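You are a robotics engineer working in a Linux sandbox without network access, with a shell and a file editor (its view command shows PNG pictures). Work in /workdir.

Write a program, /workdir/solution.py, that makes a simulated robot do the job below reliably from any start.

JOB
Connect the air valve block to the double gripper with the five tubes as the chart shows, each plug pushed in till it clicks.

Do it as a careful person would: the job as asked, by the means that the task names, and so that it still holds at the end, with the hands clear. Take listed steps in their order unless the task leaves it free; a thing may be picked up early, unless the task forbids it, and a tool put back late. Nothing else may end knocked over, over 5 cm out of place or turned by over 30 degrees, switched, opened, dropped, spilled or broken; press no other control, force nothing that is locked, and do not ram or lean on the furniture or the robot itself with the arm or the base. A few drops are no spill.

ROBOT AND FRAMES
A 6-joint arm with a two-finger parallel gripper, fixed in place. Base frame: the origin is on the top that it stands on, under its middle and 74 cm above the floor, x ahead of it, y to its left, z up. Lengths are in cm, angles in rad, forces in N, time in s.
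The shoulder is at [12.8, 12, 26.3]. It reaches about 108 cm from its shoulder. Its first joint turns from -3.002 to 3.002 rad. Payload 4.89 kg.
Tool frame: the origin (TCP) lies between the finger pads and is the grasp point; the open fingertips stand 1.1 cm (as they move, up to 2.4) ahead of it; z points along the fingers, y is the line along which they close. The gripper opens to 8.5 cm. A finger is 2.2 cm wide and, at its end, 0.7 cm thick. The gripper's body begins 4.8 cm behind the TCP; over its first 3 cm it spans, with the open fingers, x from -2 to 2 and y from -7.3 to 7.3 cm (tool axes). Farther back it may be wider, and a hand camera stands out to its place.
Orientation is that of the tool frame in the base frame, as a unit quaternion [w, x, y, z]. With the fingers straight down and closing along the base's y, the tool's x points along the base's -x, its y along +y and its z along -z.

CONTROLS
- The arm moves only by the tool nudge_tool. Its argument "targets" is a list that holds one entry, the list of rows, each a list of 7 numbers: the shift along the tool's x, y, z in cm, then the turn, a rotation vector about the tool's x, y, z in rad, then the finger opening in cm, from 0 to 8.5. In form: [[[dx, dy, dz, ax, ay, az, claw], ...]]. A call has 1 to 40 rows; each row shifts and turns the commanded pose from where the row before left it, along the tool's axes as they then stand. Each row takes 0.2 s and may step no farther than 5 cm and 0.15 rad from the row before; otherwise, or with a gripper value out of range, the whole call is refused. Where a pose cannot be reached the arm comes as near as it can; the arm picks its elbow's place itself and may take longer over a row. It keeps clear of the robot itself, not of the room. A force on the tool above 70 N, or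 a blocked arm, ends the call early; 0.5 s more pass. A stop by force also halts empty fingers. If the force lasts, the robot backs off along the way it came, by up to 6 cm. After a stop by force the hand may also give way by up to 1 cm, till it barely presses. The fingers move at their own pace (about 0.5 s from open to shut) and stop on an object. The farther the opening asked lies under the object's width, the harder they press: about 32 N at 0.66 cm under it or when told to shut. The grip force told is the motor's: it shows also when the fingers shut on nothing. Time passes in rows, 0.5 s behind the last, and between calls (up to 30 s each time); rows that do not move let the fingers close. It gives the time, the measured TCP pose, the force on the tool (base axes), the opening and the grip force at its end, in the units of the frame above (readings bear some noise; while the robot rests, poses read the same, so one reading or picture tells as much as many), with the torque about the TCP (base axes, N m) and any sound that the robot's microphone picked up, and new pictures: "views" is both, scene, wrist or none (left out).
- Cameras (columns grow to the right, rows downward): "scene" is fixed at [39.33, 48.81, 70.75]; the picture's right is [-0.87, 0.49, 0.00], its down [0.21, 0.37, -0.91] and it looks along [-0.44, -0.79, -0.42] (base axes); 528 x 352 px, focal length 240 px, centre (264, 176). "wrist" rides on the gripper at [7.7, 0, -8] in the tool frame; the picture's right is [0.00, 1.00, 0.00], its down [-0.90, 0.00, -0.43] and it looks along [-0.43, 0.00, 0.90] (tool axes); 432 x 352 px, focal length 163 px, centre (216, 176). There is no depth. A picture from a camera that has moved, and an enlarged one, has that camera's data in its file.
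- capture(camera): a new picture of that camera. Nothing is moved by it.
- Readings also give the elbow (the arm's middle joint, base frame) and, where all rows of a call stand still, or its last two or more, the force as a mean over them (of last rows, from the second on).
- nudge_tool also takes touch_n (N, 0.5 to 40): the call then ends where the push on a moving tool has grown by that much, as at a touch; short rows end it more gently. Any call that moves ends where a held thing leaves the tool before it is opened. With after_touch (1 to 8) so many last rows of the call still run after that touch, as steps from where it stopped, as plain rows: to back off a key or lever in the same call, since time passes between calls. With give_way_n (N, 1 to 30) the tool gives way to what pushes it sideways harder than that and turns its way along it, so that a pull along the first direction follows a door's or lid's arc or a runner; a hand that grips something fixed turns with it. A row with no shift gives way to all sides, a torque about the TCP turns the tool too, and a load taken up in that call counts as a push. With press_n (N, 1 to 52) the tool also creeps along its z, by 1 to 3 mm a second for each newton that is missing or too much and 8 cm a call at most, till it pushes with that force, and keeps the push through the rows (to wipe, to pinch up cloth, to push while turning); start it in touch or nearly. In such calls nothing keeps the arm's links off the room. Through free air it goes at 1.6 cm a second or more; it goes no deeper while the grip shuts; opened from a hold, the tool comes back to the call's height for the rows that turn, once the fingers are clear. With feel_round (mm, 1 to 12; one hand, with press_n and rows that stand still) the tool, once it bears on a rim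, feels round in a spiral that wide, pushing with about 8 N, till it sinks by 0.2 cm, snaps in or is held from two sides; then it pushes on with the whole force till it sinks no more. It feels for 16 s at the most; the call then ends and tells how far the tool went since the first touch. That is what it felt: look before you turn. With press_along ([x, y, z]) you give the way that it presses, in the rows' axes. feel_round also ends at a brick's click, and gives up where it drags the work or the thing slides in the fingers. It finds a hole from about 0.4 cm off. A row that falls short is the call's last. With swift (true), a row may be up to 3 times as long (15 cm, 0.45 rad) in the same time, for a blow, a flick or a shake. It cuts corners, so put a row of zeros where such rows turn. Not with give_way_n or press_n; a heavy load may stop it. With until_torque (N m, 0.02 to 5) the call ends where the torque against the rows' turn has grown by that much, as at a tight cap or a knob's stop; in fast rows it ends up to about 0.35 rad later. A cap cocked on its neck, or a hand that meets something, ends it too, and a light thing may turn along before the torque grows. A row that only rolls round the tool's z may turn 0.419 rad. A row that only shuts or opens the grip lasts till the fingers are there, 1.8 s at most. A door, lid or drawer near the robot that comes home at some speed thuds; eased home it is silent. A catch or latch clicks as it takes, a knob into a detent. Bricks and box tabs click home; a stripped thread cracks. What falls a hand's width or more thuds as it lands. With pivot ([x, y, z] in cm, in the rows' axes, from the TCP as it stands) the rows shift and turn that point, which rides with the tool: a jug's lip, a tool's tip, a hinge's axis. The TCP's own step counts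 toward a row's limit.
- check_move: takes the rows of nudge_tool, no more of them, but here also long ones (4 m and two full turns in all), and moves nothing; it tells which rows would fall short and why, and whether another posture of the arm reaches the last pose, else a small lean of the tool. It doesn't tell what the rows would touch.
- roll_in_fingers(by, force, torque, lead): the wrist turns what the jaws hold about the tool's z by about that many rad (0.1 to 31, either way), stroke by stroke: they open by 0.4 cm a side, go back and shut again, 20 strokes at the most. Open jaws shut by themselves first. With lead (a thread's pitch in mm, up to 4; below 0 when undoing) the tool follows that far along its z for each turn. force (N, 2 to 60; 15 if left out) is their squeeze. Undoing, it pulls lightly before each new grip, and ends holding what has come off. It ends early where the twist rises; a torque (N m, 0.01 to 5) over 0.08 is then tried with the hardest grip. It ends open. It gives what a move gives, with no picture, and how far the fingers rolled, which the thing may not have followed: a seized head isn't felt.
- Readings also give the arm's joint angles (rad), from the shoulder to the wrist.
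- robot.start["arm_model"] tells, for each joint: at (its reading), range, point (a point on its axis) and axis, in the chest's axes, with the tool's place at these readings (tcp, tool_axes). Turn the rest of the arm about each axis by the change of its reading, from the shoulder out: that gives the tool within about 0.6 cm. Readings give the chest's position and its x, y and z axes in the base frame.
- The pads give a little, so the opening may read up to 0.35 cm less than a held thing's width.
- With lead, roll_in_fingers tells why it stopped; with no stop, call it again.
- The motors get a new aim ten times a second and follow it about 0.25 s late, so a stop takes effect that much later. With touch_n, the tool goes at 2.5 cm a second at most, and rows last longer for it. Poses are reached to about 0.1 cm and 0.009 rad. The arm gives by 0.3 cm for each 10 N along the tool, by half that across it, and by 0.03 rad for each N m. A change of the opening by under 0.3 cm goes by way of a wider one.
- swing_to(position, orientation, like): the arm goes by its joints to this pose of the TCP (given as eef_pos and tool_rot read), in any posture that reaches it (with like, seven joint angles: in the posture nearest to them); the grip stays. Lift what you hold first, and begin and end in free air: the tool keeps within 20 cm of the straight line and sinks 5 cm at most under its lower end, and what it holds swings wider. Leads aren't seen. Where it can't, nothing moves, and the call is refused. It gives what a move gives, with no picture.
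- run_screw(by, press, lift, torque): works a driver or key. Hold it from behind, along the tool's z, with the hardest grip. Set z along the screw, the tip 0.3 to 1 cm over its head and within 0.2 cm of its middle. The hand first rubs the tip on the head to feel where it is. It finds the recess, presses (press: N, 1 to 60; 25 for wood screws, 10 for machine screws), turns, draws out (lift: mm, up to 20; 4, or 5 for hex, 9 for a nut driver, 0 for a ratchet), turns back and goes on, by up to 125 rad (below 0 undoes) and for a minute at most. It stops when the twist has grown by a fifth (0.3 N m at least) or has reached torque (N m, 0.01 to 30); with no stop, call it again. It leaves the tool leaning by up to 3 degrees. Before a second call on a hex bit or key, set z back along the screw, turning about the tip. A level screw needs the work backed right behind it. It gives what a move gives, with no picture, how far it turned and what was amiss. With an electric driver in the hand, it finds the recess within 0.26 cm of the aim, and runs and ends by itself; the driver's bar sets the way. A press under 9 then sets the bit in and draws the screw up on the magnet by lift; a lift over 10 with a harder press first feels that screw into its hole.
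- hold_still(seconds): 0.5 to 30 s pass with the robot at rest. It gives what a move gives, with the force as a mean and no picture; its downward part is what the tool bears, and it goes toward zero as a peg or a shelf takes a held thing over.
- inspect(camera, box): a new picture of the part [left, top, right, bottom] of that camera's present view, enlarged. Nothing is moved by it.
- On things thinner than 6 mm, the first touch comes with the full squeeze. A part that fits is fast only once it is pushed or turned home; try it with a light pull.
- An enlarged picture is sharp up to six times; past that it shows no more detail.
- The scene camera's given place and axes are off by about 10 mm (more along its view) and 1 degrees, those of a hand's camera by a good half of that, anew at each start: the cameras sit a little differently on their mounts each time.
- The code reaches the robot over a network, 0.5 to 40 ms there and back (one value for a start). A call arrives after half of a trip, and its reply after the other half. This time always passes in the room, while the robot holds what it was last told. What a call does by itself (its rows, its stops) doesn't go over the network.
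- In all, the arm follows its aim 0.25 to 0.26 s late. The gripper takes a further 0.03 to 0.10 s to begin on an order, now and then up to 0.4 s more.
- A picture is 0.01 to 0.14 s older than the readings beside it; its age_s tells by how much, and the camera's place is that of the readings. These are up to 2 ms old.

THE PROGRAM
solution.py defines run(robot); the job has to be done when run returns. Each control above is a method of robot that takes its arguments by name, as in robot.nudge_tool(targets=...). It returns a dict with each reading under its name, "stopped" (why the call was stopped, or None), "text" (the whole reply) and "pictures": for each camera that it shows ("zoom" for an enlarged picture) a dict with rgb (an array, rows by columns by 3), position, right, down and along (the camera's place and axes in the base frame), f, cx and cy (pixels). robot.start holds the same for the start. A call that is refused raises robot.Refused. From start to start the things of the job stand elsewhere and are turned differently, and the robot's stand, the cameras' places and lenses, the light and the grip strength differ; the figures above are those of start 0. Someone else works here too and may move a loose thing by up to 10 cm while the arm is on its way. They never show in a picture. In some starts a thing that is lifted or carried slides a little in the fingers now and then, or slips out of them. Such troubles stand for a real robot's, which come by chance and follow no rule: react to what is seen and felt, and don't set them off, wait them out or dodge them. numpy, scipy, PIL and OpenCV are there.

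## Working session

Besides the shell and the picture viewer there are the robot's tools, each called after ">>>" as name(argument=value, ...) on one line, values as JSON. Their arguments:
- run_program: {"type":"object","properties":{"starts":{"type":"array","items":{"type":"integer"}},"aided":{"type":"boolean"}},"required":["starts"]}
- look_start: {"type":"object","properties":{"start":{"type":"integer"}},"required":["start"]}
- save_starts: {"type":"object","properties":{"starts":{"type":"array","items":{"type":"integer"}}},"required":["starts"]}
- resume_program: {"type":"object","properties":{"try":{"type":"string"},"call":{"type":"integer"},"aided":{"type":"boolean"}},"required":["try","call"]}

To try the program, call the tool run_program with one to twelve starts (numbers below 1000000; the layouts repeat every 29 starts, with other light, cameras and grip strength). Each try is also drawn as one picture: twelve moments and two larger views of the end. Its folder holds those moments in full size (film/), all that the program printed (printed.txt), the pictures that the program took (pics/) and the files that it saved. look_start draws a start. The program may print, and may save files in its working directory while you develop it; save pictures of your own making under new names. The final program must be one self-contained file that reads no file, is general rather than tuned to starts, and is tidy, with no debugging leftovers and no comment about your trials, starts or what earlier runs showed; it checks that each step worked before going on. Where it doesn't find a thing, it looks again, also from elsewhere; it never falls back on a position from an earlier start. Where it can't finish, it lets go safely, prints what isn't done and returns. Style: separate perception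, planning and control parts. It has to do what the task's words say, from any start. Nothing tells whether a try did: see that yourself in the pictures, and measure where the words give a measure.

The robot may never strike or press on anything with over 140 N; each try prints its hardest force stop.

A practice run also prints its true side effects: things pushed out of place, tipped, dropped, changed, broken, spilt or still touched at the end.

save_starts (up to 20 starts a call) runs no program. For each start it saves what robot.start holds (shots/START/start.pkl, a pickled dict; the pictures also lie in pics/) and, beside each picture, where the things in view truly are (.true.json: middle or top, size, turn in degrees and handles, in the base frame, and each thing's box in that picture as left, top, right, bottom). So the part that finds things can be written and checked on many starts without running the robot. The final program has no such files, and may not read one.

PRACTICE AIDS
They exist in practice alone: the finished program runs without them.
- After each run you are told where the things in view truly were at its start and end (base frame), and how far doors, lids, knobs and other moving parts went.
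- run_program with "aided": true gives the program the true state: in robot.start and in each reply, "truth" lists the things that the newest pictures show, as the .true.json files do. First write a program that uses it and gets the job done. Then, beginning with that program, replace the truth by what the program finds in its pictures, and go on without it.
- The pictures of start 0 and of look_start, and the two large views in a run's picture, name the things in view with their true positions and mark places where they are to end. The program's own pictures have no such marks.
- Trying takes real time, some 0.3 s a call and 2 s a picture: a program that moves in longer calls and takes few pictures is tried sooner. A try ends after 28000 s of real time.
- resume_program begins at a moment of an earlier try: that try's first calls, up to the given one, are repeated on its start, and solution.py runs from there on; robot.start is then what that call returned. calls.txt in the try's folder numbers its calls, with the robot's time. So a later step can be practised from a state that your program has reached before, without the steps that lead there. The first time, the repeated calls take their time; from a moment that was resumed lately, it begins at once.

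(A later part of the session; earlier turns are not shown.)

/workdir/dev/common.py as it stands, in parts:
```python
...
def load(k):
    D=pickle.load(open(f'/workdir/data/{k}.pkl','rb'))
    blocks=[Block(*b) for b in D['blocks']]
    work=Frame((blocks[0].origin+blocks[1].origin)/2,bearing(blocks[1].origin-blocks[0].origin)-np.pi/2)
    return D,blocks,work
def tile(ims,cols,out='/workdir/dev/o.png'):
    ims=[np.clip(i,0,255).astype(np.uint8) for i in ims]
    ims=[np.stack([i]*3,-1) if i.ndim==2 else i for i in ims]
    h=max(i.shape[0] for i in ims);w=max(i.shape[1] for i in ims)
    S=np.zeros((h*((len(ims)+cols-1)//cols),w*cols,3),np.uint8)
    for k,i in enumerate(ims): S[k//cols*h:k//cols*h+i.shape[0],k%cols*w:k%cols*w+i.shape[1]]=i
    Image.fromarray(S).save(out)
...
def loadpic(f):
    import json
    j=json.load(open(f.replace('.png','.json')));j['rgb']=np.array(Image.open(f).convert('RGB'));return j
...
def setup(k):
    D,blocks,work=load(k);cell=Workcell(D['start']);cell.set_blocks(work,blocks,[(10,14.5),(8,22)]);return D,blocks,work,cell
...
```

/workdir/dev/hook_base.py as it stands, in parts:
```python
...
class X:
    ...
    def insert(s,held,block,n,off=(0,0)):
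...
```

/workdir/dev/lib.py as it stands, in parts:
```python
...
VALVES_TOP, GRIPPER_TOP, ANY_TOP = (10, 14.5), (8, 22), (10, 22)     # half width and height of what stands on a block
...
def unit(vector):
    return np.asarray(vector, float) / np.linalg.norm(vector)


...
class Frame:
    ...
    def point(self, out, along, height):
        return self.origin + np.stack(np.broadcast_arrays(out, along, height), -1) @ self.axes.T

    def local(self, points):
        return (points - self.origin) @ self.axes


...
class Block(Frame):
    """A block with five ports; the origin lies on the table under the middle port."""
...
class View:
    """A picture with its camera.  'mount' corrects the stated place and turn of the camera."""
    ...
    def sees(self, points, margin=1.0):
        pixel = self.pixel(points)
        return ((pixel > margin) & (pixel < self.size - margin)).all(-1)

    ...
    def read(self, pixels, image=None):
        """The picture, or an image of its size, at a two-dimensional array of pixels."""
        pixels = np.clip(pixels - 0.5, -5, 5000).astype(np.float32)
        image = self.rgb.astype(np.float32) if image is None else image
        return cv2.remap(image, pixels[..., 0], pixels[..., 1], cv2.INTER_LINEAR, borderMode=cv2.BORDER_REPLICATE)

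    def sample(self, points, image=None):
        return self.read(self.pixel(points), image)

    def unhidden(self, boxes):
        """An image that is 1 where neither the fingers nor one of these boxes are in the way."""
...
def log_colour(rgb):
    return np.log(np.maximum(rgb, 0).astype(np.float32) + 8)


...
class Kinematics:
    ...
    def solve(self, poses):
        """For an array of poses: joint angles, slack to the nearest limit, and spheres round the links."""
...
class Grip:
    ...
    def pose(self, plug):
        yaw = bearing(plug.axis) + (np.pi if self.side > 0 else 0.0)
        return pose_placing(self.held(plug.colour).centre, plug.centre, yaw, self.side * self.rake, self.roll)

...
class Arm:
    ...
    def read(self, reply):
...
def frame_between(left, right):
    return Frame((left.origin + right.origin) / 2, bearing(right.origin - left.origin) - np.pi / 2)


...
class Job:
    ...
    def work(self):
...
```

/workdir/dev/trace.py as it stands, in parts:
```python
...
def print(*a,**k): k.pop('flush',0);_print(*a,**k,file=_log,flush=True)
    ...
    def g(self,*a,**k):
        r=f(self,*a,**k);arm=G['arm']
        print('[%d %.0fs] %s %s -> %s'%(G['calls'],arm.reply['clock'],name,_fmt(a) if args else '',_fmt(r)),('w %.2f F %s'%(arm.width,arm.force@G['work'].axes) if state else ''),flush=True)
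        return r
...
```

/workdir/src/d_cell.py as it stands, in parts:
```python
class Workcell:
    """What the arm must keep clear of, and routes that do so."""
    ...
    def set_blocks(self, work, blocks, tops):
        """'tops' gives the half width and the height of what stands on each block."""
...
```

View /workdir/dev/o.png

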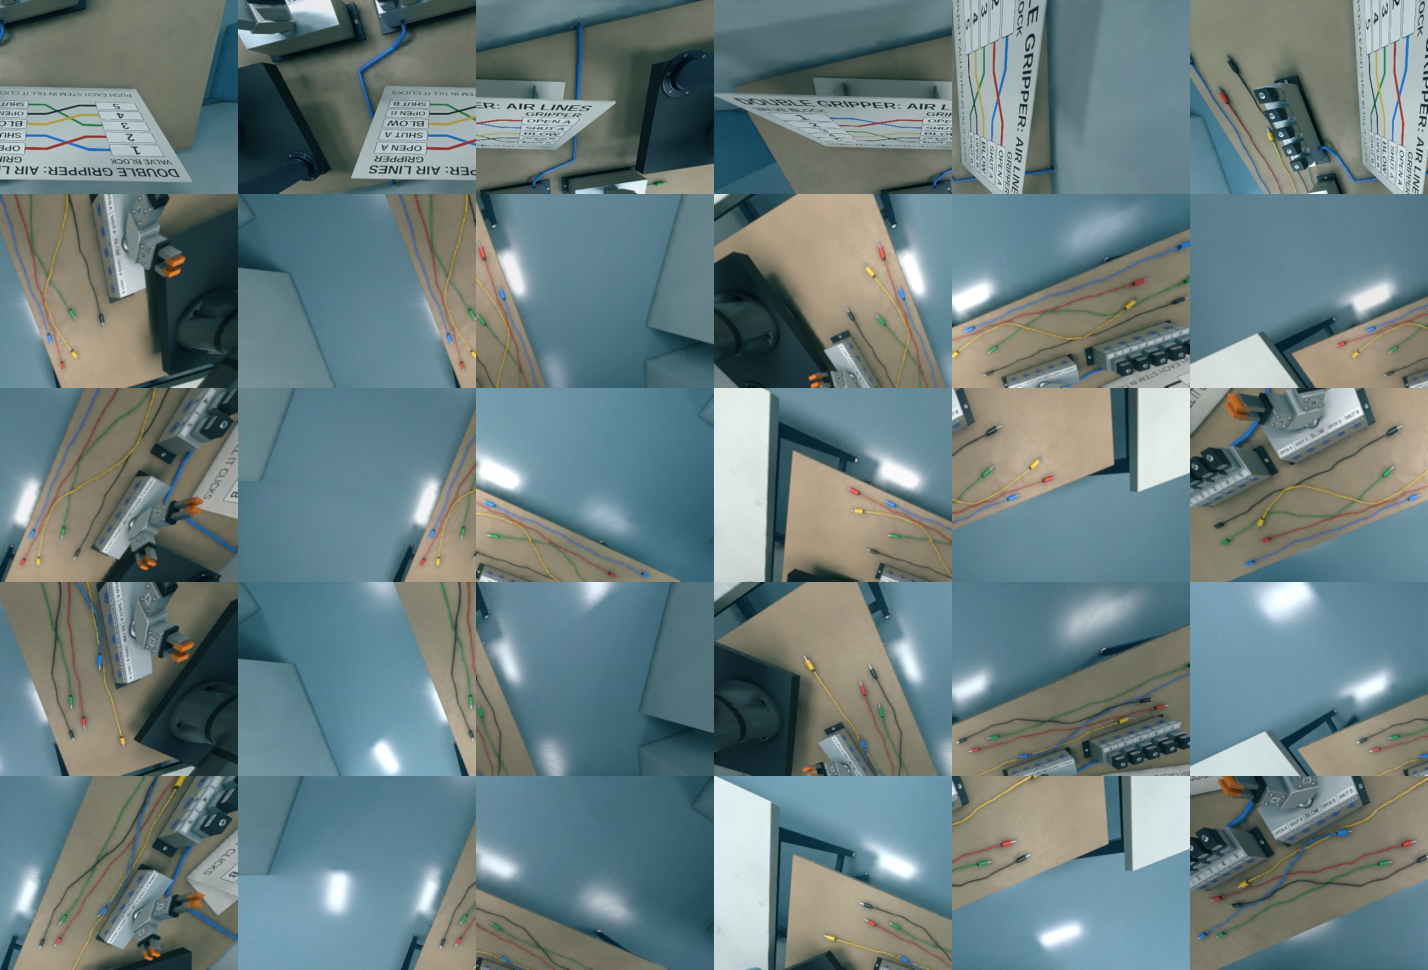

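```bash
cd /workdir && cat > dev/t24.py <<'E'
from common import *
import re
rows=[]
for run in sorted(glob.glob('/workdir/runs/015_start*')):
    f=glob.glob(run+'/**/trace.txt',recursive=True)[0];t=open(f).read()
    if '== step' not in t: continue
    D=pickle.load(open(glob.glob(run+'/**/s01.pkl',recursive=True)[0],'rb'));E=D['ends']
    blocks=[Block(*E[0]['block']),Block(*E[1]['block'])];work=frame_between(*blocks);cell=Workcell(D['start']);cell.set_blocks(work,blocks,[VALVES_TOP,GRIPPER_TOP])
    for part in t.split('== step ')[1:]:
        m=re.search(r'(grasp .*G\(.*\)|pinch  ->) \[([^\]]*)\]',part)
        if not m: continue
        v=np.array(m.group(2).split(),float);pose=np.r_[work.point(*v[:3]),v[3]+work.angle,v[4:]]
        j,sl,L,R=cell.kinematics.solve(pose[None]);g=blocks[1];loc=g.local(L[0,7:])
        d=np.linalg.norm(np.maximum(np.maximum(np.array([-6.2,-8,0])-loc,loc-np.array([-2.35,8,22])),0),axis=1)
        bad='BLOCK' if 'blocked' in part else 'met' if 'have met' in part and 'changed by' not in part else 'reach' if 'out of reach' in part else ''
        if bad or d.min()<7: rows.append((round(d.min(),1),bad,run[-2:],part[:2],d.argmin()+7,loc[d.argmin()],v))
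for r in sorted(rows,key=lambda r:r[0]): print(*r)
E
python3 dev/t24.py; python3 - <<'E'
import sys;sys.path.insert(0,'/workdir/dev')
from common import *
D,b,w,c=setup(0);m=D['start']['arm_model']
for k in m: print(k,np.array(m[k]).round(2).tolist() if not isinstance(m[k],str) else m[k])
E
```

```text
5.5  t1 9  18 [-5.94 -3.45 27.52] [ 2.28  5.61  2.63 -3.6  -0.15  0.  ]
5.6 met 16 3  17 [-5.25 -4.67 27.58] [12.03 23.98  2.73 -1.62  0.62  0.  ]
5.6 BLOCK 16 9  16 [-4.09 -3.88 27.59] [11.88 23.99  2.73 -1.62  0.62  0.  ]
5.6  16 14 18 [-4.54  1.6  27.58] [ 8.95 27.49  2.73 -1.65  0.62  0.  ]
5.6 BLOCK 17 2  16 [-6.72  6.67 27.57] [ 4.61 20.53  2.83  1.66 -0.    0.2 ]
5.6 BLOCK 17 4  16 [-6.72  6.7  27.57] [ 4.61 20.57  2.83  1.66 -0.    0.2 ]
5.6 BLOCK 17 5  16 [-6.72  6.68 27.57] [ 4.61 20.55  2.83  1.66 -0.    0.2 ]
5.6  t6 8  17 [-1.7   0.25 27.61] [14.43 30.14  2.73 -1.54  0.62  0.  ]
5.7 BLOCK t1 12 16 [-4.37 -6.43 27.72] [ 9.28  5.03  2.7   0.7  -0.    0.1 ]
5.7 met t1 13 16 [-4.38 -6.41 27.72] [ 9.26  5.04  2.7   0.7  -0.    0.1 ]
5.7 BLOCK t1 14 16 [-4.37 -6.43 27.72] [ 9.28  5.03  2.7   0.7  -0.    0.1 ]
5.8  t0 5  18 [-6.59 11.39 26.7 ] [ 6.83 23.5   2.49 -1.45  0.    0.  ]
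5.8  t2 8  17 [-1.85  4.   27.75] [14.25 32.92  2.73 -1.54  0.62  0.  ]
5.8  t2 10 24 [ 3.26  9.47 22.43] [ 2.82 38.53  2.73 -1.54  0.62  0.  ]
5.9  t0 14 16 [-5.03 -0.83 27.92] [10.62 15.71  2.63  1.66 -0.15  0.  ]
5.9  t0 18 17 [ 0.16 -5.88 27.36] [17.35 24.29  2.73 -1.61  0.62  0.  ]
5.9  t1 15 16 [-2.92 -9.9  27.6 ] [ 9.02  1.31  2.63 -3.57 -0.15  0.  ]
5.9  t2 4  16 [-4.11 -3.49 27.93] [11.38 22.05  2.73 -1.62  0.62  0.  ]
5.9 BLOCK t6 5  16 [-5.27 -6.89 27.88] [10.11 19.43  2.73 -1.6   0.62  0.  ]
5.9 BLOCK t7 9  18 [-3.64  5.88 27.93] [ 9.56 30.53  2.89 -1.53  0.62  0.1 ]
5.9 BLOCK t7 11 16 [-2.37  6.96 27.88] [11.52 34.95  2.73 -1.48  0.62  0.  ]
6.0  t0 1  18 [-4.98  5.81 28.02] [ 7.17 20.66  2.63  1.86 -0.15  0.  ]
6.0 BLOCK t0 15 16 [-3.51 -5.36 28.03] [ 9.11 22.44  2.73 -1.39  0.62  0.  ]
6.0  t1 19 17 [-6.62  9.   27.88] [ 9.14 37.15  2.73 -1.52  0.62  0.  ]
6.0  17 1  19 [-4.55 -7.63 28.01] [ 2.56  2.69  2.63  1.59 -0.15  0.  ]
6.0  17 8  18 [-4.37 -0.61 28.  ] [ 6.26 25.16  2.73 -1.46  0.62  0.  ]
6.0  18 10 17 [-5.83 10.68 27.41] [12.33 39.32  2.73 -1.68  0.62  0.  ]
6.1  t0 6  17 [ 2.16 -0.05 26.06] [17.69 14.03  2.63 -2.05 -0.15  0.  ]
6.1  t0 8  17 [ 0.09 -6.77 27.59] [18.24 11.63  2.63  1.35 -0.15  0.  ]
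6.1  16 1  19 [-5.35 -9.16 28.03] [ 0.12  0.65  2.63 -4.29 -0.15  0.  ]
6.1  16 10 16 [-4.33  4.02 28.14] [11.95 24.62  2.74  1.53 -0.25  0.  ]
6.1  16 15 16 [-5.93  1.62 28.08] [ 6.69 30.16  2.89 -1.53  0.62 -0.1 ]
6.1  17 9  18 [-5.51 -8.66 28.05] [ 5.75  3.78  2.63 -1.28  0.15  0.  ]
6.1  17 16 17 [ 0.37  5.67 27.42] [14.29 39.18  2.89 -1.56  0.62 -0.1 ]
6.1  t6 1  19 [-4.68 -9.05 28.03] [ 0.63  0.65  2.63 -4.28 -0.15  0.  ]
6.1  t7 7  18 [-3.22  2.14 28.09] [ 8.84 26.64  2.89 -1.46  0.62  0.1 ]
6.2  t1 1  18 [-5.86 -8.47 28.15] [ 8.74  5.24  2.71  1.08 -0.3   0.  ]
6.2  17 11 17 [-1.26 -1.08 28.13] [ 3.98 24.85  2.73 -0.67  0.62  0.  ]
6.2  18 14 18 [-6.55  7.57 28.21] [ 4.72 31.6   2.89 -1.7   0.62 -0.1 ]
6.2  t6 6  16 [-4.97 -1.71 28.19] [ 6.01 25.09  2.73 -1.28  0.62  0.  ]
6.2  t9 1  19 [-5.41 -9.41 28.02] [ 1.55  0.68  2.63  1.58 -0.15  0.  ]
6.2  t9 2  16 [-7.69 10.72 27.36] [ 5.98 25.81  2.7   1.64 -0.    0.1 ]
6.2  t9 3  17 [-0.31 -7.62 27.89] [14.77 22.34  2.89 -1.33  0.62  0.1 ]
6.3  t0 22 17 [ 0.2   5.13 27.71] [12.1  37.97  2.73 -1.28  0.62  0.  ]
6.3  18 1  18 [-1.61 -9.71 28.03] [ 8.5   1.61  2.63 -4.2  -0.15  0.  ]
6.3  t7 4  18 [-3.16 -0.66 28.29] [ 6.53 23.6   2.89 -1.58  0.62 -0.1 ]
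6.4  18 7  17 [ 1.02 -0.06 27.48] [18.61 28.89  2.73 -1.64  0.62  0.  ]
6.4  t9 10 16 [-2.5   3.21 28.36] [ 3.88 30.96  2.89 -1.06  0.62 -0.1 ]
6.5  t0 11 18 [-2.85  3.39 28.47] [ 9.78 22.37  2.71  1.64 -0.3   0.  ]
6.5  t0 12 16 [-5.64 -0.67 28.48] [ 9.89 19.44  2.71  1.61 -0.3   0.  ]
6.5  t0 17 16 [-5.75  3.14 28.5 ] [ 9.06 22.82  2.74  1.76 -0.25  0.  ]
6.5  t2 13 18 [-6.36 10.22 28.05] [ 5.09 34.45  2.73 -1.56  0.62  0.  ]
6.6  16 16 17 [ 1.4  -0.6  27.48] [16.8  31.44  2.89 -1.64  0.62 -0.1 ]
6.6 reach 16 19 17 [ 0.68  1.92 27.87] [12.34 33.84  2.73 -1.25  0.62  0.  ]
6.7  18 4  17 [-0.27 -5.23 28.33] [11.6  22.18  2.89 -1.39  0.62 -0.1 ]
6.7  t9 6  17 [-0.01 -3.28 28.33] [ 9.05 26.13  2.89 -1.18  0.62 -0.1 ]
6.8  t1 17 17 [ 1.69  1.95 27.41] [19.01 31.66  2.73 -1.62  0.62  0.  ]
6.8  18 6  15 [ -4.41 -14.29  24.54] [  7.74 -17.06   2.78  -1.88  -0.45   0.  ]
6.9  16 5  18 [-4.12 -9.68 28.68] [ 3.87  5.55  2.71 -4.06 -0.3   0.  ]
6.9  16 21 17 [ 1.14  1.88 27.9 ] [12.36 33.82  2.73 -1.22  0.62  0.  ]
6.9  17 15 17 [ 1.44 -1.01 27.76] [15.34 30.87  2.89 -1.54  0.62 -0.1 ]
7.2 reach 18 13 27 [ 1.99 13.73 20.58] [ 1.97 28.73  2.54  1.59 -0.    0.  ]
16.9 met t2 2  14 [ -8.07 -20.85  32.83] [  7.35 -19.91   2.85  -1.49  -0.     0.  ]
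at [-0.52, -0.17, 0.0, 1.83, 1.66, 1.57, -0.52]
range [[-2.97, 2.97], [-1.66, 1.95], [0.0, 0.0], [0.03, 2.86], [-1.15, 4.76], [-2.97, 2.97], [-3.05, 3.05]]
point [[6.0, 0.0, 0.0], [12.84, 11.99, 0.0], [12.84, 11.99, 0.0], [0.09, 4.18, 41.89], [34.0, -15.17, 38.39], [40.29, -4.14, 38.39], [48.98, -9.09, 28.39]]
axis [[0.0, 0.0, 1.0], [0.5, 0.87, 0.0], [0.0, 0.0, 0.0], [0.5, 0.87, 0.0], [-0.5, -0.87, 0.0], [-0.87, 0.5, -0.0], [0.0, 0.0, -1.0]]Traceback (most recent call last):
  File "<stdin>", line 4, in <module>
numpy._core._exceptions._UFuncOutputCastingError: Cannot cast ufunc 'multiply' output from dtype('float64') to dtype('bool') with casting rule 'same_kind'
```

```bash
cd /workdir && cat > dev/t25.py <<'E'
from common import *
run='/workdir/runs/014_start4';D=pickle.load(open(glob.glob(run+'/**/s01.pkl',recursive=True)[0],'rb'));E=D['ends']
g=Block(*E[0]['block']);print(g.origin)
V=[]
for f in sorted(glob.glob(run+'/pics/*.png'))[:20]:
    if 'scene' in f: continue
    v=View(loadpic(f),D['mount'])
    if v.sees(g.point(-4,[6],[20])).all() or v.sees(g.point(-4,[-6],[20])).all(): V.append(v);print(f[-14:],g.local(v.eye))
sc=20
# space carving of orange
o,a,z=np.meshgrid(np.arange(-9,1,.1),np.arange(-12,12,.1),np.arange(16,27,.1),indexing='ij');P=g.point(o,a,z).reshape(len(o),-1,3)
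ok=np.ones(P.shape[:2],bool);cnt=np.zeros(P.shape[:2])
for v in V:
    L=log_colour(v.rgb);m=((L[...,0]-L[...,2]>.9)&(L[...,0]-L[...,1]>.35)).astype(np.float32);m=cv2.dilate(m,np.ones((3,3)))
    s=v.sees(P,3)&(v.sample(P,v.unhidden([]))>.9);ok&=~s|(v.sample(P,m)>.3);cnt+=s
ok=(ok&(cnt>=3)).reshape(o.shape)
for sg in (-1,1):
    k=ok&(a*sg>0)
    if k.any(): print(sg,[(x[k].min().round(1),x[k].max().round(1)) for x in (o,a,z)])
ims=[]
for v in V:
    for out in (-3,):
        grid=g.point(out,np.arange(-12,12,1/sc),np.arange(27,5,-1/sc)[:,None]);im=v.sample(grid).astype(np.uint8).copy()
        for zz in range(6,27,2): cv2.line(im,(0,(27-zz)*sc),(14,(27-zz)*sc),(255,0,255),1);cv2.putText(im,str(zz),(16,(27-zz)*sc+4),0,.4,(255,0,255))
        for aa in range(-12,12,2): cv2.line(im,((aa+12)*sc,0),((aa+12)*sc,440),(255,0,255) if aa%4==0 else (0,255,255),1) if abs(aa) in (4,8) else 0
        if g.local(v.eye)[0]>15: ims.append(im)
tile(ims,3)
E
python3 dev/t25.py
```

```text
[ 29.44 -29.03   0.  ]
s/002_zoom.png [21.05 -0.17 50.93]
s/011_zoom.png [ 29.34 -18.83  24.97]
s/013_zoom.png [28.6   2.55 24.82]
```

View /workdir/dev/o.png

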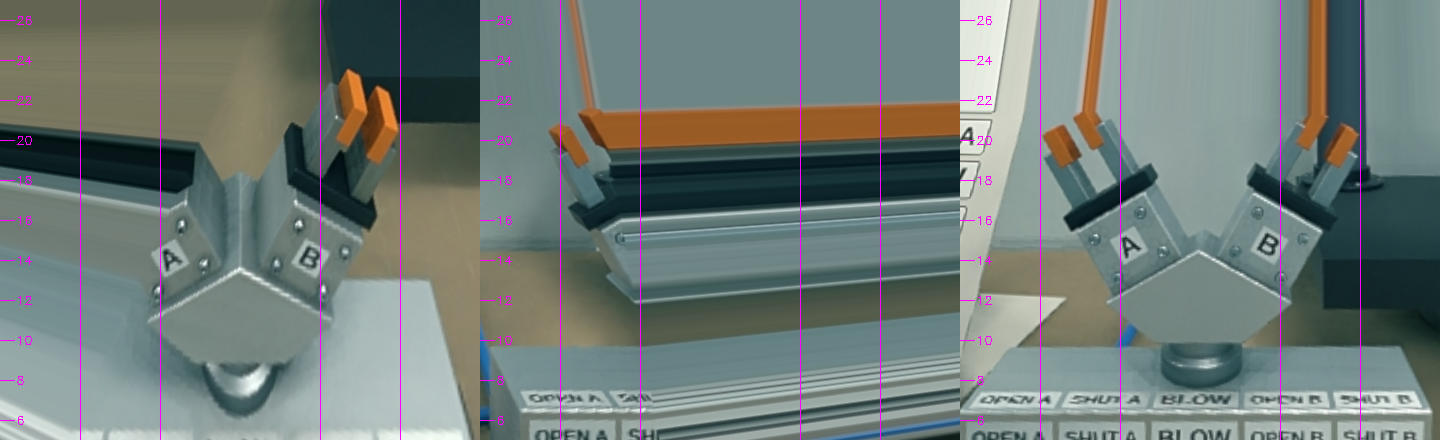

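```bash
cd /workdir && cat > dev/t24.py <<'E'
from common import *
import re
rows=[]
for run in sorted(glob.glob('/workdir/runs/015_start*'))+['/workdir/runs/014_start4']:
    f=glob.glob(run+'/**/trace.txt',recursive=True) or [run+'/printed.txt'];t=open(f[0]).read()
    if '== step' not in t: continue
    D=pickle.load(open(glob.glob(run+'/**/s01.pkl',recursive=True)[0],'rb'));E=D['ends']
    blocks=[Block(*E[0]['block']),Block(*E[1]['block'])][::-1 if '014' in run else 1];work=frame_between(*blocks);cell=Workcell(D['start']);cell.set_blocks(work,blocks,[VALVES_TOP,GRIPPER_TOP])
    for part in t.split('== step ')[1:]:
        m=re.search(r'(grasp .*G\(.*\)|pinch  ->) \[([^\]]*)\]',part)
        if not m: continue
        v=np.array(m.group(2).split(),float);pose=np.r_[work.point(*v[:3]),v[3]+work.angle,v[4:]]
        j,sl,L,R=cell.kinematics.solve(pose[None]);g=blocks[1];L=L[0]
        tips=np.array([g.point(o,s*a,z) for o in (-3.4,-5.0) for s in (1,-1) for a,z in ((5.8,21.7),(7.5,20.8))])
        ac=unit(L[20]-L[17]);fa=unit(L[16]-L[7]);d=tips-L[16];s=d@ac;u=d@fa;rad=np.linalg.norm(d-np.outer(s,ac),axis=1);i=np.argmin(np.linalg.norm(d,axis=1))
        bad='BLOCK' if 'blocked' in part.split('close_on')[0] else 'met' if 'have met' in part and 'changed by' not in part else ''
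        ax=np.linalg.norm(d-np.outer(np.minimum(u,0),fa),axis=1)
        if rad[i]<7.2 or ax.min()<7.5 or bad: rows.append((round(ax.min(),1),bad,run[-2:],part[:2],'s %.1f u %.1f rad %.1f'%(s[i],u[i],rad[i]),'minrad %.1f at s %.1f'%(rad.min(),s[rad.argmin()]),re.findall(r'row \d+: the arm was blocked[^;]*',part)[:1]))
last=None
for r in sorted(rows,key=lambda r:r[0]):
    if r[4]!=last: print(*r)
    last=r[4]
E
python3 dev/t24.py | cut -c1-130
```

```text
3.3 BLOCK t4 13 s 0.0 u 2.5 rad 3.3 minrad 3.2 at s 1.4 ['row 12: the arm was blocked (forearm on something outside)']
3.8 BLOCK t4 7  s 1.1 u 2.5 rad 3.6 minrad 3.6 at s 1.1 ['row 13: the arm was blocked (forearm on something outside)']
4.0 BLOCK t4 31 s 0.8 u 3.8 rad 4.0 minrad 4.0 at s 0.8 ['row 12: the arm was blocked (forearm on something outside)']
4.0 BLOCK t4 40 s 0.8 u 3.8 rad 3.9 minrad 3.9 at s 0.8 ['row 12: the arm was blocked (forearm on something outside)']
4.0 BLOCK t4 41 s 0.8 u 3.8 rad 4.0 minrad 4.0 at s 0.8 ['row 13: the arm was blocked (forearm on something outside)']
5.2 BLOCK t4 10 s 3.1 u 1.6 rad 4.1 minrad 3.8 at s 4.6 ['row 5: the arm was blocked (forearm on something outside)']
5.2 BLOCK t4 11 s 3.1 u 1.6 rad 4.2 minrad 3.8 at s 4.6 ['row 4: the arm was blocked (forearm on something outside)']
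5.2 BLOCK t4 34 s 1.5 u 4.4 rad 5.0 minrad 5.0 at s 1.5 ['row 4: the arm was blocked (forearm on something outside)']
5.2 met t4 43 s 4.4 u 2.7 rad 2.8 minrad 2.8 at s 4.4 []
5.5 BLOCK t4 38 s 0.2 u 3.4 rad 5.5 minrad 5.2 at s 1.7 ['row 6: the arm was blocked (forearm on something outside)']
6.1 BLOCK t1 12 s -0.4 u 4.8 rad 6.1 minrad 6.0 at s 1.1 ['row 6: the arm was blocked (forearm on something outside)']
6.2 met 16 3  s -0.5 u 6.1 rad 6.2 minrad 6.0 at s -1.8 []
6.2 BLOCK 16 9  s -0.3 u 6.2 rad 6.2 minrad 6.0 at s -1.7 ['row 6: the arm was blocked (forearm on something outside)']
6.2 BLOCK 17 2  s 0.9 u 6.1 rad 6.1 minrad 6.1 at s 0.9 ['row 6: the arm was blocked (forearm on something outside)']
6.3 BLOCK t0 15 s -0.1 u 5.8 rad 6.3 minrad 6.3 at s -1.5 ['row 6: the arm was blocked (forearm on something outside)']
6.3 BLOCK t6 5  s 0.7 u 4.8 rad 6.2 minrad 6.2 at s 2.2 ['row 2: the arm was blocked (forearm on something outside)']
6.4 BLOCK t7 11 s -1.5 u 6.0 rad 6.2 minrad 6.2 at s -2.9 ['row 6: the arm was blocked (forearm on something outside)']
6.4  t4 30 s 1.1 u 4.0 rad 6.3 minrad 6.2 at s 1.9 ['row 10: the arm was blocked (forearm on something outside)']
6.5 BLOCK t7 9  s 1.9 u 5.7 rad 6.2 minrad 6.2 at s 3.4 ['row 2: the arm was blocked (forearm on something outside)']
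6.7  16 10 s 0.5 u 5.4 rad 6.7 minrad 6.5 at s 1.8 []
6.7  t2 4  s -0.1 u 6.6 rad 6.7 minrad 6.5 at s -1.6 []
6.8  t2 8  s -1.9 u 4.7 rad 6.5 minrad 6.5 at s -1.9 []
6.9  t4 42 s -1.3 u 3.4 rad 6.8 minrad 6.8 at s -1.3 ['row 12: the arm was blocked (forearm on something outside)']
7.1  t0 1  s 3.2 u 6.0 rad 6.3 minrad 6.3 at s 3.2 []
7.2  t1 15 s 0.9 u 2.8 rad 7.1 minrad 7.1 at s 0.9 []
7.2  t9 10 s 0.9 u 5.2 rad 7.1 minrad 7.1 at s 0.9 []
7.2  t4 9  s 3.4 u 4.0 rad 6.4 minrad 6.1 at s 5.5 []
7.2  t4 18 s -3.3 u 6.3 rad 6.4 minrad 5.5 at s -5.7 []
7.3  t0 17 s 2.1 u 5.7 rad 7.0 minrad 6.9 at s 3.4 []
7.3  t1 9  s 3.6 u 6.3 rad 6.3 minrad 6.3 at s 3.6 []
7.3  t1 19 s -1.5 u 6.9 rad 7.1 minrad 7.1 at s -1.5 []
7.3  t4 27 s 0.9 u 7.2 rad 7.3 minrad 7.3 at s 0.9 []
7.5  t0 18 s -4.4 u 4.0 rad 6.0 minrad 6.0 at s -4.4 []
7.5  17 16 s -4.0 u 4.3 rad 6.4 minrad 6.4 at s -4.0 []
7.6  t0 5  s 2.3 u 6.5 rad 7.2 minrad 7.2 at s 2.3 []
7.6  t0 8  s -3.8 u 3.8 rad 6.5 minrad 6.5 at s -3.8 []
7.6  t0 22 s -3.5 u 4.5 rad 6.7 minrad 6.7 at s -3.5 []
7.6  t9 3  s -3.1 u 3.7 rad 7.0 minrad 7.0 at s -3.1 []
7.6  t4 3  s -4.7 u 4.8 rad 5.9 minrad 5.9 at s -4.7 []
7.7  16 15 s 3.0 u 4.8 rad 7.1 minrad 6.8 at s 4.3 []
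8.0  18 14 s 4.2 u 6.9 rad 6.9 minrad 6.9 at s 4.2 []
8.1  18 4  s -4.6 u 5.3 rad 6.7 minrad 6.7 at s -4.6 []
8.3  t1 1  s 4.6 u 4.2 rad 6.9 minrad 6.8 at s 6.2 []
8.3  17 9  s 4.7 u 4.3 rad 6.8 minrad 6.6 at s 6.2 []
8.5  16 14 s 4.8 u 4.1 rad 7.1 minrad 6.7 at s 6.2 []
8.8  t9 6  s -5.7 u 5.8 rad 6.6 minrad 6.6 at s -5.7 []
8.8  t4 45 s 6.1 u 4.3 rad 6.3 minrad 6.0 at s 8.2 []
9.2  17 11 s -6.1 u 6.8 rad 6.9 minrad 6.6 at s -7.4 []
9.3  t2 3  s -6.4 u 4.3 rad 6.8 minrad 6.8 at s -6.4 []
9.6  17 13 s -7.6 u 3.8 rad 6.0 minrad 6.0 at s -7.6 []
10.0  t9 7  s -7.5 u 3.8 rad 6.6 minrad 6.6 at s -7.5 []
10.3  17 15 s -8.3 u 5.6 rad 6.1 minrad 6.1 at s -8.3 []
10.4  17 1  s 8.0 u 4.7 rad 6.6 minrad 6.5 at s 9.6 []
11.1  t0 19 s -8.9 u 3.1 rad 6.7 minrad 6.7 at s -8.9 []
18.2 met t2 2  s 5.4 u -10.2 rad 20.1 minrad 19.9 at s 6.9 []
```

```bash
cd /workdir && ls && wc -l src/*.py dev/*.py && cat src/a_head.py src/b1_view.py
```

```text
__pycache__
data
dev
pics
runs
shots
solution.py
src
start0
   127 src/a_head.py
   176 src/b1_view.py
   193 src/b2_survey.py
    71 src/b3_read.py
    82 src/c_kin.py
   110 src/d_cell.py
   248 src/e_plan.py
   108 src/f_arm.py
   283 src/g_job.py
    34 dev/base.py
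    14 dev/brief.py
    63 dev/common.py
    32 dev/h1.py
    74 dev/hook_base.py
    52 dev/hook_collect.py
    83 dev/hook_x.py
  1398 dev/lib.py
     6 dev/pics.py
    13 dev/sheet.py
     8 dev/steps.py
    48 dev/t1.py
    11 dev/t10.py
    19 dev/t11.py
    22 dev/t12.py
    17 dev/t13.py
    17 dev/t14.py
    12 dev/t15.py
     9 dev/t16.py
    18 dev/t17.py
    15 dev/t18.py
    11 dev/t19.py
    57 dev/t2.py
     4 dev/t20.py
     5 dev/t21.py
     4 dev/t22.py
     6 dev/t23.py
    22 dev/t24.py
    27 dev/t25.py
    21 dev/t3.py
    20 dev/t4.py
    26 dev/t5.py
    20 dev/t6.py
    12 dev/t7.py
    18 dev/t8.py
    12 dev/t9.py
    71 dev/trace.py
  3699 total
"""Connects the valve block to the double gripper with five tubes, as the chart shows.

Lengths are in cm, angles in rad, forces in N.  A pose of the hand is the vector
(x, y, z, yaw, lean, roll); with all three angles at zero the fingers point straight down.
"""
import itertools
from dataclasses import dataclass, field

import cv2
import numpy as np
from scipy import ndimage
from scipy.optimize import least_squares, linear_sum_assignment
from scipy.spatial.transform import Rotation

COLOURS = ("red", "green", "blue", "yellow", "black")
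UP = np.array([0.0, 0.0, 1.0])

# The parts.  Places on a plug are measured from the middle of its body, towards the stem.
BODY_RADIUS, BODY_HALF = 0.67, 1.2
STEM_RADIUS, STEM_TIP = 0.3, 2.6
COLLAR_RADIUS, COLLAR_END = 0.4, -1.7
TUBE_RADIUS, TUBE_LENGTH = 0.2, 58.0
PORT_PITCH, PORT_HEIGHT, RING_RADIUS = 4.2, 4.75, 0.93
BLOCK_HALF, BLOCK_DEPTH, BLOCK_HEIGHT = 10.7, 6.2, 8.2
VALVES_TOP, GRIPPER_TOP, ANY_TOP = (10, 14.5), (8, 22), (10, 22)     # half width and height of what stands on a block

# The hand.
FINGER_HALF, FINGER_THICK = 1.1, 0.75
WIDE_OPEN, PINCH_OPENING = 8.5, 2.0
ARM_STIFFNESS = 40.0    # N for each cm that the commanded pose lies beyond a contact


class Failure(Exception):
    """A step did not work."""


# ----------------------------------------------------------------------------- geometry

def unit(vector):
    return np.asarray(vector, float) / np.linalg.norm(vector)


def heading(angle):
    return np.stack([np.cos(angle), np.sin(angle), np.zeros_like(angle, float)], -1)


def bearing(vector):
    return np.arctan2(np.asarray(vector)[..., 1], np.asarray(vector)[..., 0])


def wrap(angle):
    return (angle + np.pi) % (2 * np.pi) - np.pi


def tool_axes(pose):
    """The tool's axes, as columns, for one pose or an array of poses."""
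    pose = np.asarray(pose, float)
    angles = np.stack([pose[..., 3], pose[..., 5], pose[..., 4] + np.pi], -1)
    return Rotation.from_euler("ZXY", angles).as_matrix()


def pose_of(position, axes):
    yaw, roll, lean = Rotation.from_matrix(axes).as_euler("ZXY")
    return np.array([*position, yaw, wrap(lean - np.pi), roll])


def pose_placing(point_in_tool, place, yaw, lean=0.0, roll=0.0):
    """The pose, or array of poses, with these angles that brings a point of the tool to a place."""
    pose = np.stack(np.broadcast_arrays(0.0, 0.0, 0.0, yaw, lean, roll), -1)
    pose[..., :3] = place - np.einsum("...ij,...j->...i", tool_axes(pose), point_in_tool)
    return pose


def shifted(pose, offset):
    return np.concatenate([pose[..., :3] + offset, pose[..., 3:]], -1)


def combinations(*choices):
    """Flat arrays that together run through all combinations of these choices."""
    return [values.ravel() for values in np.meshgrid(*choices)]


def interpolate(start, end, step, turn):
    """Poses from just after start up to end, in even steps of at most this size."""
    change = end - start
    count = max(np.linalg.norm(change[:3]) / step, np.abs(change[3:]).sum() / turn)
    count = max(1, int(np.ceil(count)))
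    return start + np.outer(np.arange(1, count + 1) / count, change)


def tip_reach(opening):
    """How far the fingertips stand ahead of the TCP at this opening."""
    return 2.42 - 0.025 * max(opening - 1.2, 0.0) ** 2


@dataclass
class Frame:
    """A level frame: 'out' points away from the ports, 'along' to the right when facing them."""
    origin: np.ndarray
    angle: float

    @property
    def out(self):
        return heading(self.angle)

    @property
    def along(self):
        return heading(self.angle + np.pi / 2)

    @property
    def axes(self):
        return np.column_stack([self.out, self.along, UP])

    def point(self, out, along, height):
        return self.origin + np.stack(np.broadcast_arrays(out, along, height), -1) @ self.axes.T

    def local(self, points):
        return (points - self.origin) @ self.axes


@dataclass
class Block(Frame):
    """A block with five ports; the origin lies on the table under the middle port."""
    port_height: float = PORT_HEIGHT

    def ports(self):
        return self.point(0.0, PORT_PITCH * np.arange(-2, 3), self.port_height)


# ----------------------------------------------------------------------------- perception

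class View:
    """A picture with its camera.  'mount' corrects the stated place and turn of the camera."""

    def __init__(self, picture, mount=None):
        self.picture = picture
        self.rgb = picture["rgb"]
        self.focal, self.centre = picture["f"], np.array([picture["cx"], picture["cy"]])
        self.size = np.array(self.rgb.shape[1::-1])
        self.eye = np.array(picture["position"], float)
        self.axes = np.column_stack([picture["right"], picture["down"], picture["along"]])
        if mount is not None:
            self.eye = self.eye + self.axes @ mount[:3]
            self.axes = self.axes @ Rotation.from_rotvec(mount[3:]).as_matrix()

    def pixel(self, points):
        local = (points - self.eye) @ self.axes
        return local[..., :2] / np.maximum(local[..., 2:], 1e-3) * self.focal + self.centre

    def sees(self, points, margin=1.0):
        pixel = self.pixel(points)
        return ((pixel > margin) & (pixel < self.size - margin)).all(-1)

    def ray(self, pixel):
        flat = (np.asarray(pixel, float) - self.centre) / self.focal
        return np.concatenate([flat, np.ones_like(flat[..., :1])], -1) @ self.axes.T

    def on_level(self, pixel, height):
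        """Where the pixels' rays meet a level plane; very far away for rays that miss it."""
        ray = self.ray(pixel)
        return self.eye + ray * ((height - self.eye[2]) / np.minimum(ray[..., 2:], -1e-3))

    def read(self, pixels, image=None):
        """The picture, or an image of its size, at a two-dimensional array of pixels."""
        pixels = np.clip(pixels - 0.5, -5, 5000).astype(np.float32)
        image = self.rgb.astype(np.float32) if image is None else image
        return cv2.remap(image, pixels[..., 0], pixels[..., 1], cv2.INTER_LINEAR, borderMode=cv2.BORDER_REPLICATE)

    def sample(self, points, image=None):
        return self.read(self.pixel(points), image)

    def unhidden(self, boxes):
        """An image that is 1 where neither the fingers nor one of these boxes are in the way."""
        image = np.ones(self.rgb.shape[:2], np.float32)
        image[max(0, int(self.centre[1] + 0.08 * self.focal)):] = 0
        for frame, low, high in boxes:
            corners = frame.point(*np.array(list(itertools.product(*zip(low, high)))).T)
            cv2.fillConvexPoly(image, cv2.convexHull(np.clip(self.pixel(corners), -9000, 9000).astype(np.int32)), 0)
        return image


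def log_colour(rgb):
    return np.log(np.maximum(rgb, 0).astype(np.float32) + 8)


def blueness(logs):
    return logs[..., 2] - logs[..., 0]


def peaks(score, threshold, spacing):
    """Rows and columns of the local maxima above a threshold, best first."""
    found = np.argwhere((score > threshold) & (score == ndimage.maximum_filter(score, spacing)))
    return found[np.argsort(-score[tuple(found.T)])]


def ring_score(rgb, scale, stretch=1.0, shear=0.0):
    """How much each place of a straightened picture looks like a port: a blue ring round a dark hole."""
    logs = log_colour(rgb)
    blue, bright = blueness(logs), logs.mean(2)
    half = int(1.6 * scale * max(stretch, 1 + abs(shear)))
    rows, columns = np.mgrid[-half:half + 1, -half:half + 1] / scale
    rows = rows / stretch
    columns = columns + shear * rows
    radius, quarter = np.hypot(rows, columns), np.round(np.arctan2(rows, columns) / (np.pi / 2)) % 4

    def band(image, inner, outer, part=True):
        kernel = ((radius >= inner) & (radius < outer) & part).astype(np.float32)
        return cv2.filter2D(image, -1, kernel / kernel.sum())

    ring = np.min([band(blue, 0.8, 1.05, quarter == side) for side in range(4)], axis=0)
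    ring -= np.maximum(band(blue, 1.25, 1.55), band(blue, 0.35, 0.6))
    hole = np.min([band(bright, 0.42, 0.68, quarter % 2 == side) for side in range(2)], axis=0) - band(bright, 0, 0.26)
    return np.minimum(ring / 0.1, hole / 0.2)


def find_rings(view, frame):
    """Places of port rings in a view from the front, near a guessed frame."""
    scale = 8
    out, along = np.meshgrid(np.arange(-18, 18, 1 / scale), np.arange(-48, 48, 1 / scale), indexing="ij")
    grid = frame.point(out, along, PORT_HEIGHT)
    rgb = view.sample(grid)
    score = np.max([ring_score(rgb, scale, stretch, shear)
                    for stretch in (0.7, 1.0, 1.4) for shear in (-0.4, 0.0, 0.4)], axis=0)
    score[~view.sees(grid, 6)] = 0
    found = tuple(peaks(score, 0.6, 15)[:20].T)
    return grid[found]


def rows_of_ports(view, frame):
    """Rows of five evenly spaced rings in a view from the front, each from left to right."""
    rings, rows = find_rings(view, frame), []
    for first, last in itertools.permutations(rings, 2):
        row = first + np.outer(np.linspace(0, 1, 5), last - first)
        spaced = abs(np.linalg.norm(last - first) / (4 * PORT_PITCH) - 1) < 0.18
        if spaced and np.cross(last - first, UP) @ (view.eye - first) > 0:
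            apart = np.linalg.norm(row[:, None] - rings, axis=2)
            if apart.min(1).max() < 0.5 and all(np.linalg.norm(row[2] - other[2]) > BLOCK_HALF for other in rows):
                rows.append(rings[apart.argmin(1)])
    return rows


def block_at(row):
    return Block(row.mean(0) * [1, 1, 0], bearing(np.cross(row[-1] - row[0], UP)))


def find_hole(view, block, port, search):
    """The pixel of a port's dark hole, looked for within 'search' of its expected place; None if unseen."""
    scale = 24
    span = np.arange(-(search + 1.6) * scale, (search + 1.6) * scale + 1) / scale
    grid = port + span[None, :, None] * block.along + span[:, None, None] * UP
    if not view.sees(port, 12):
        return None
    rgb = view.sample(grid)
    bright = log_colour(rgb).mean(2)
    score = ring_score(rgb, scale) * (np.hypot(*np.meshgrid(span, span)) < search)
    row, column = np.unravel_index(score.argmax(), score.shape)
    if score[row, column] < 1.0:
        return None
    middle = np.array([row, column], float)
    index = np.indices(score.shape).transpose(1, 2, 0)
    for _ in range(3):
        distance = np.linalg.norm(index - middle, axis=2) / scale
        dark, light = np.median(bright[distance < 0.2]), np.median(bright[(distance > 0.45) & (distance < 0.65)])
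        weight = np.clip((light - bright) / max(light - dark, 0.05) * 2 - 0.5, 0, 1) * (distance < 0.55)
        middle = np.tensordot(weight, index, 2) / max(weight.sum(), 1e-6)
    height, side = span[0] + middle / scale
    return view.pixel(port + side * block.along + height * UP)


def adjust(pictures, blocks):
    """Fits the camera's mount and the blocks' places to the holes in all pictures.

    Returns the blocks, the mount, and for each picture how far (cm) its holes lie from the fit."""
    def unpack(x):
        return [Block(np.array([*x[7 + 3 * i:9 + 3 * i], 0.0]), x[9 + 3 * i], x[6]) for i in range(len(blocks))], x[:6]

    def misfits(x):
        fitted, mount = unpack(x)
        ports = np.concatenate([block.ports() for block in fitted])
        for picture, holes in zip(pictures, sightings):
            view = View(picture, mount)
            yield np.ravel([(view.pixel(ports[n]) - pixel) * np.linalg.norm(ports[n] - view.eye) / view.focal
                            for n, pixel in holes.items() if pixel is not None])

    def cost(x, noise):
        return np.r_[np.concatenate(list(misfits(x))) / noise, x[:3] / 1.0, x[3:6] / 0.015, (x[6] - PORT_HEIGHT) / 0.05]

    def rough_sighting(view):
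        return {5 * i + n: pixel for row in rows_of_ports(view, blocks[0]) for i, block in enumerate(blocks)
                if np.linalg.norm(row[2, :2] - block.origin[:2]) < 7 for n, pixel in enumerate(view.pixel(row))}

    def fine_sighting(view, fitted):
        return {5 * i + n: find_hole(view, block, port, 0.6) for i, block in enumerate(fitted)
                for n, port in enumerate(block.ports())}

    x = np.r_[np.zeros(6), PORT_HEIGHT, np.ravel([[*block.origin[:2], block.angle] for block in blocks])]
    sightings = [rough_sighting(View(picture)) for picture in pictures]
    for noise in (0.15, 0.03):
        x = least_squares(cost, x, loss="soft_l1", f_scale=2, args=(noise,)).x
        fitted, mount = unpack(x)
        sightings = [fine_sighting(View(picture, mount), fitted) for picture in pictures]
    x = least_squares(cost, x, loss="soft_l1", f_scale=2, args=(0.012,)).x
    return *unpack(x), [np.abs(errors) for errors in misfits(x)]
```

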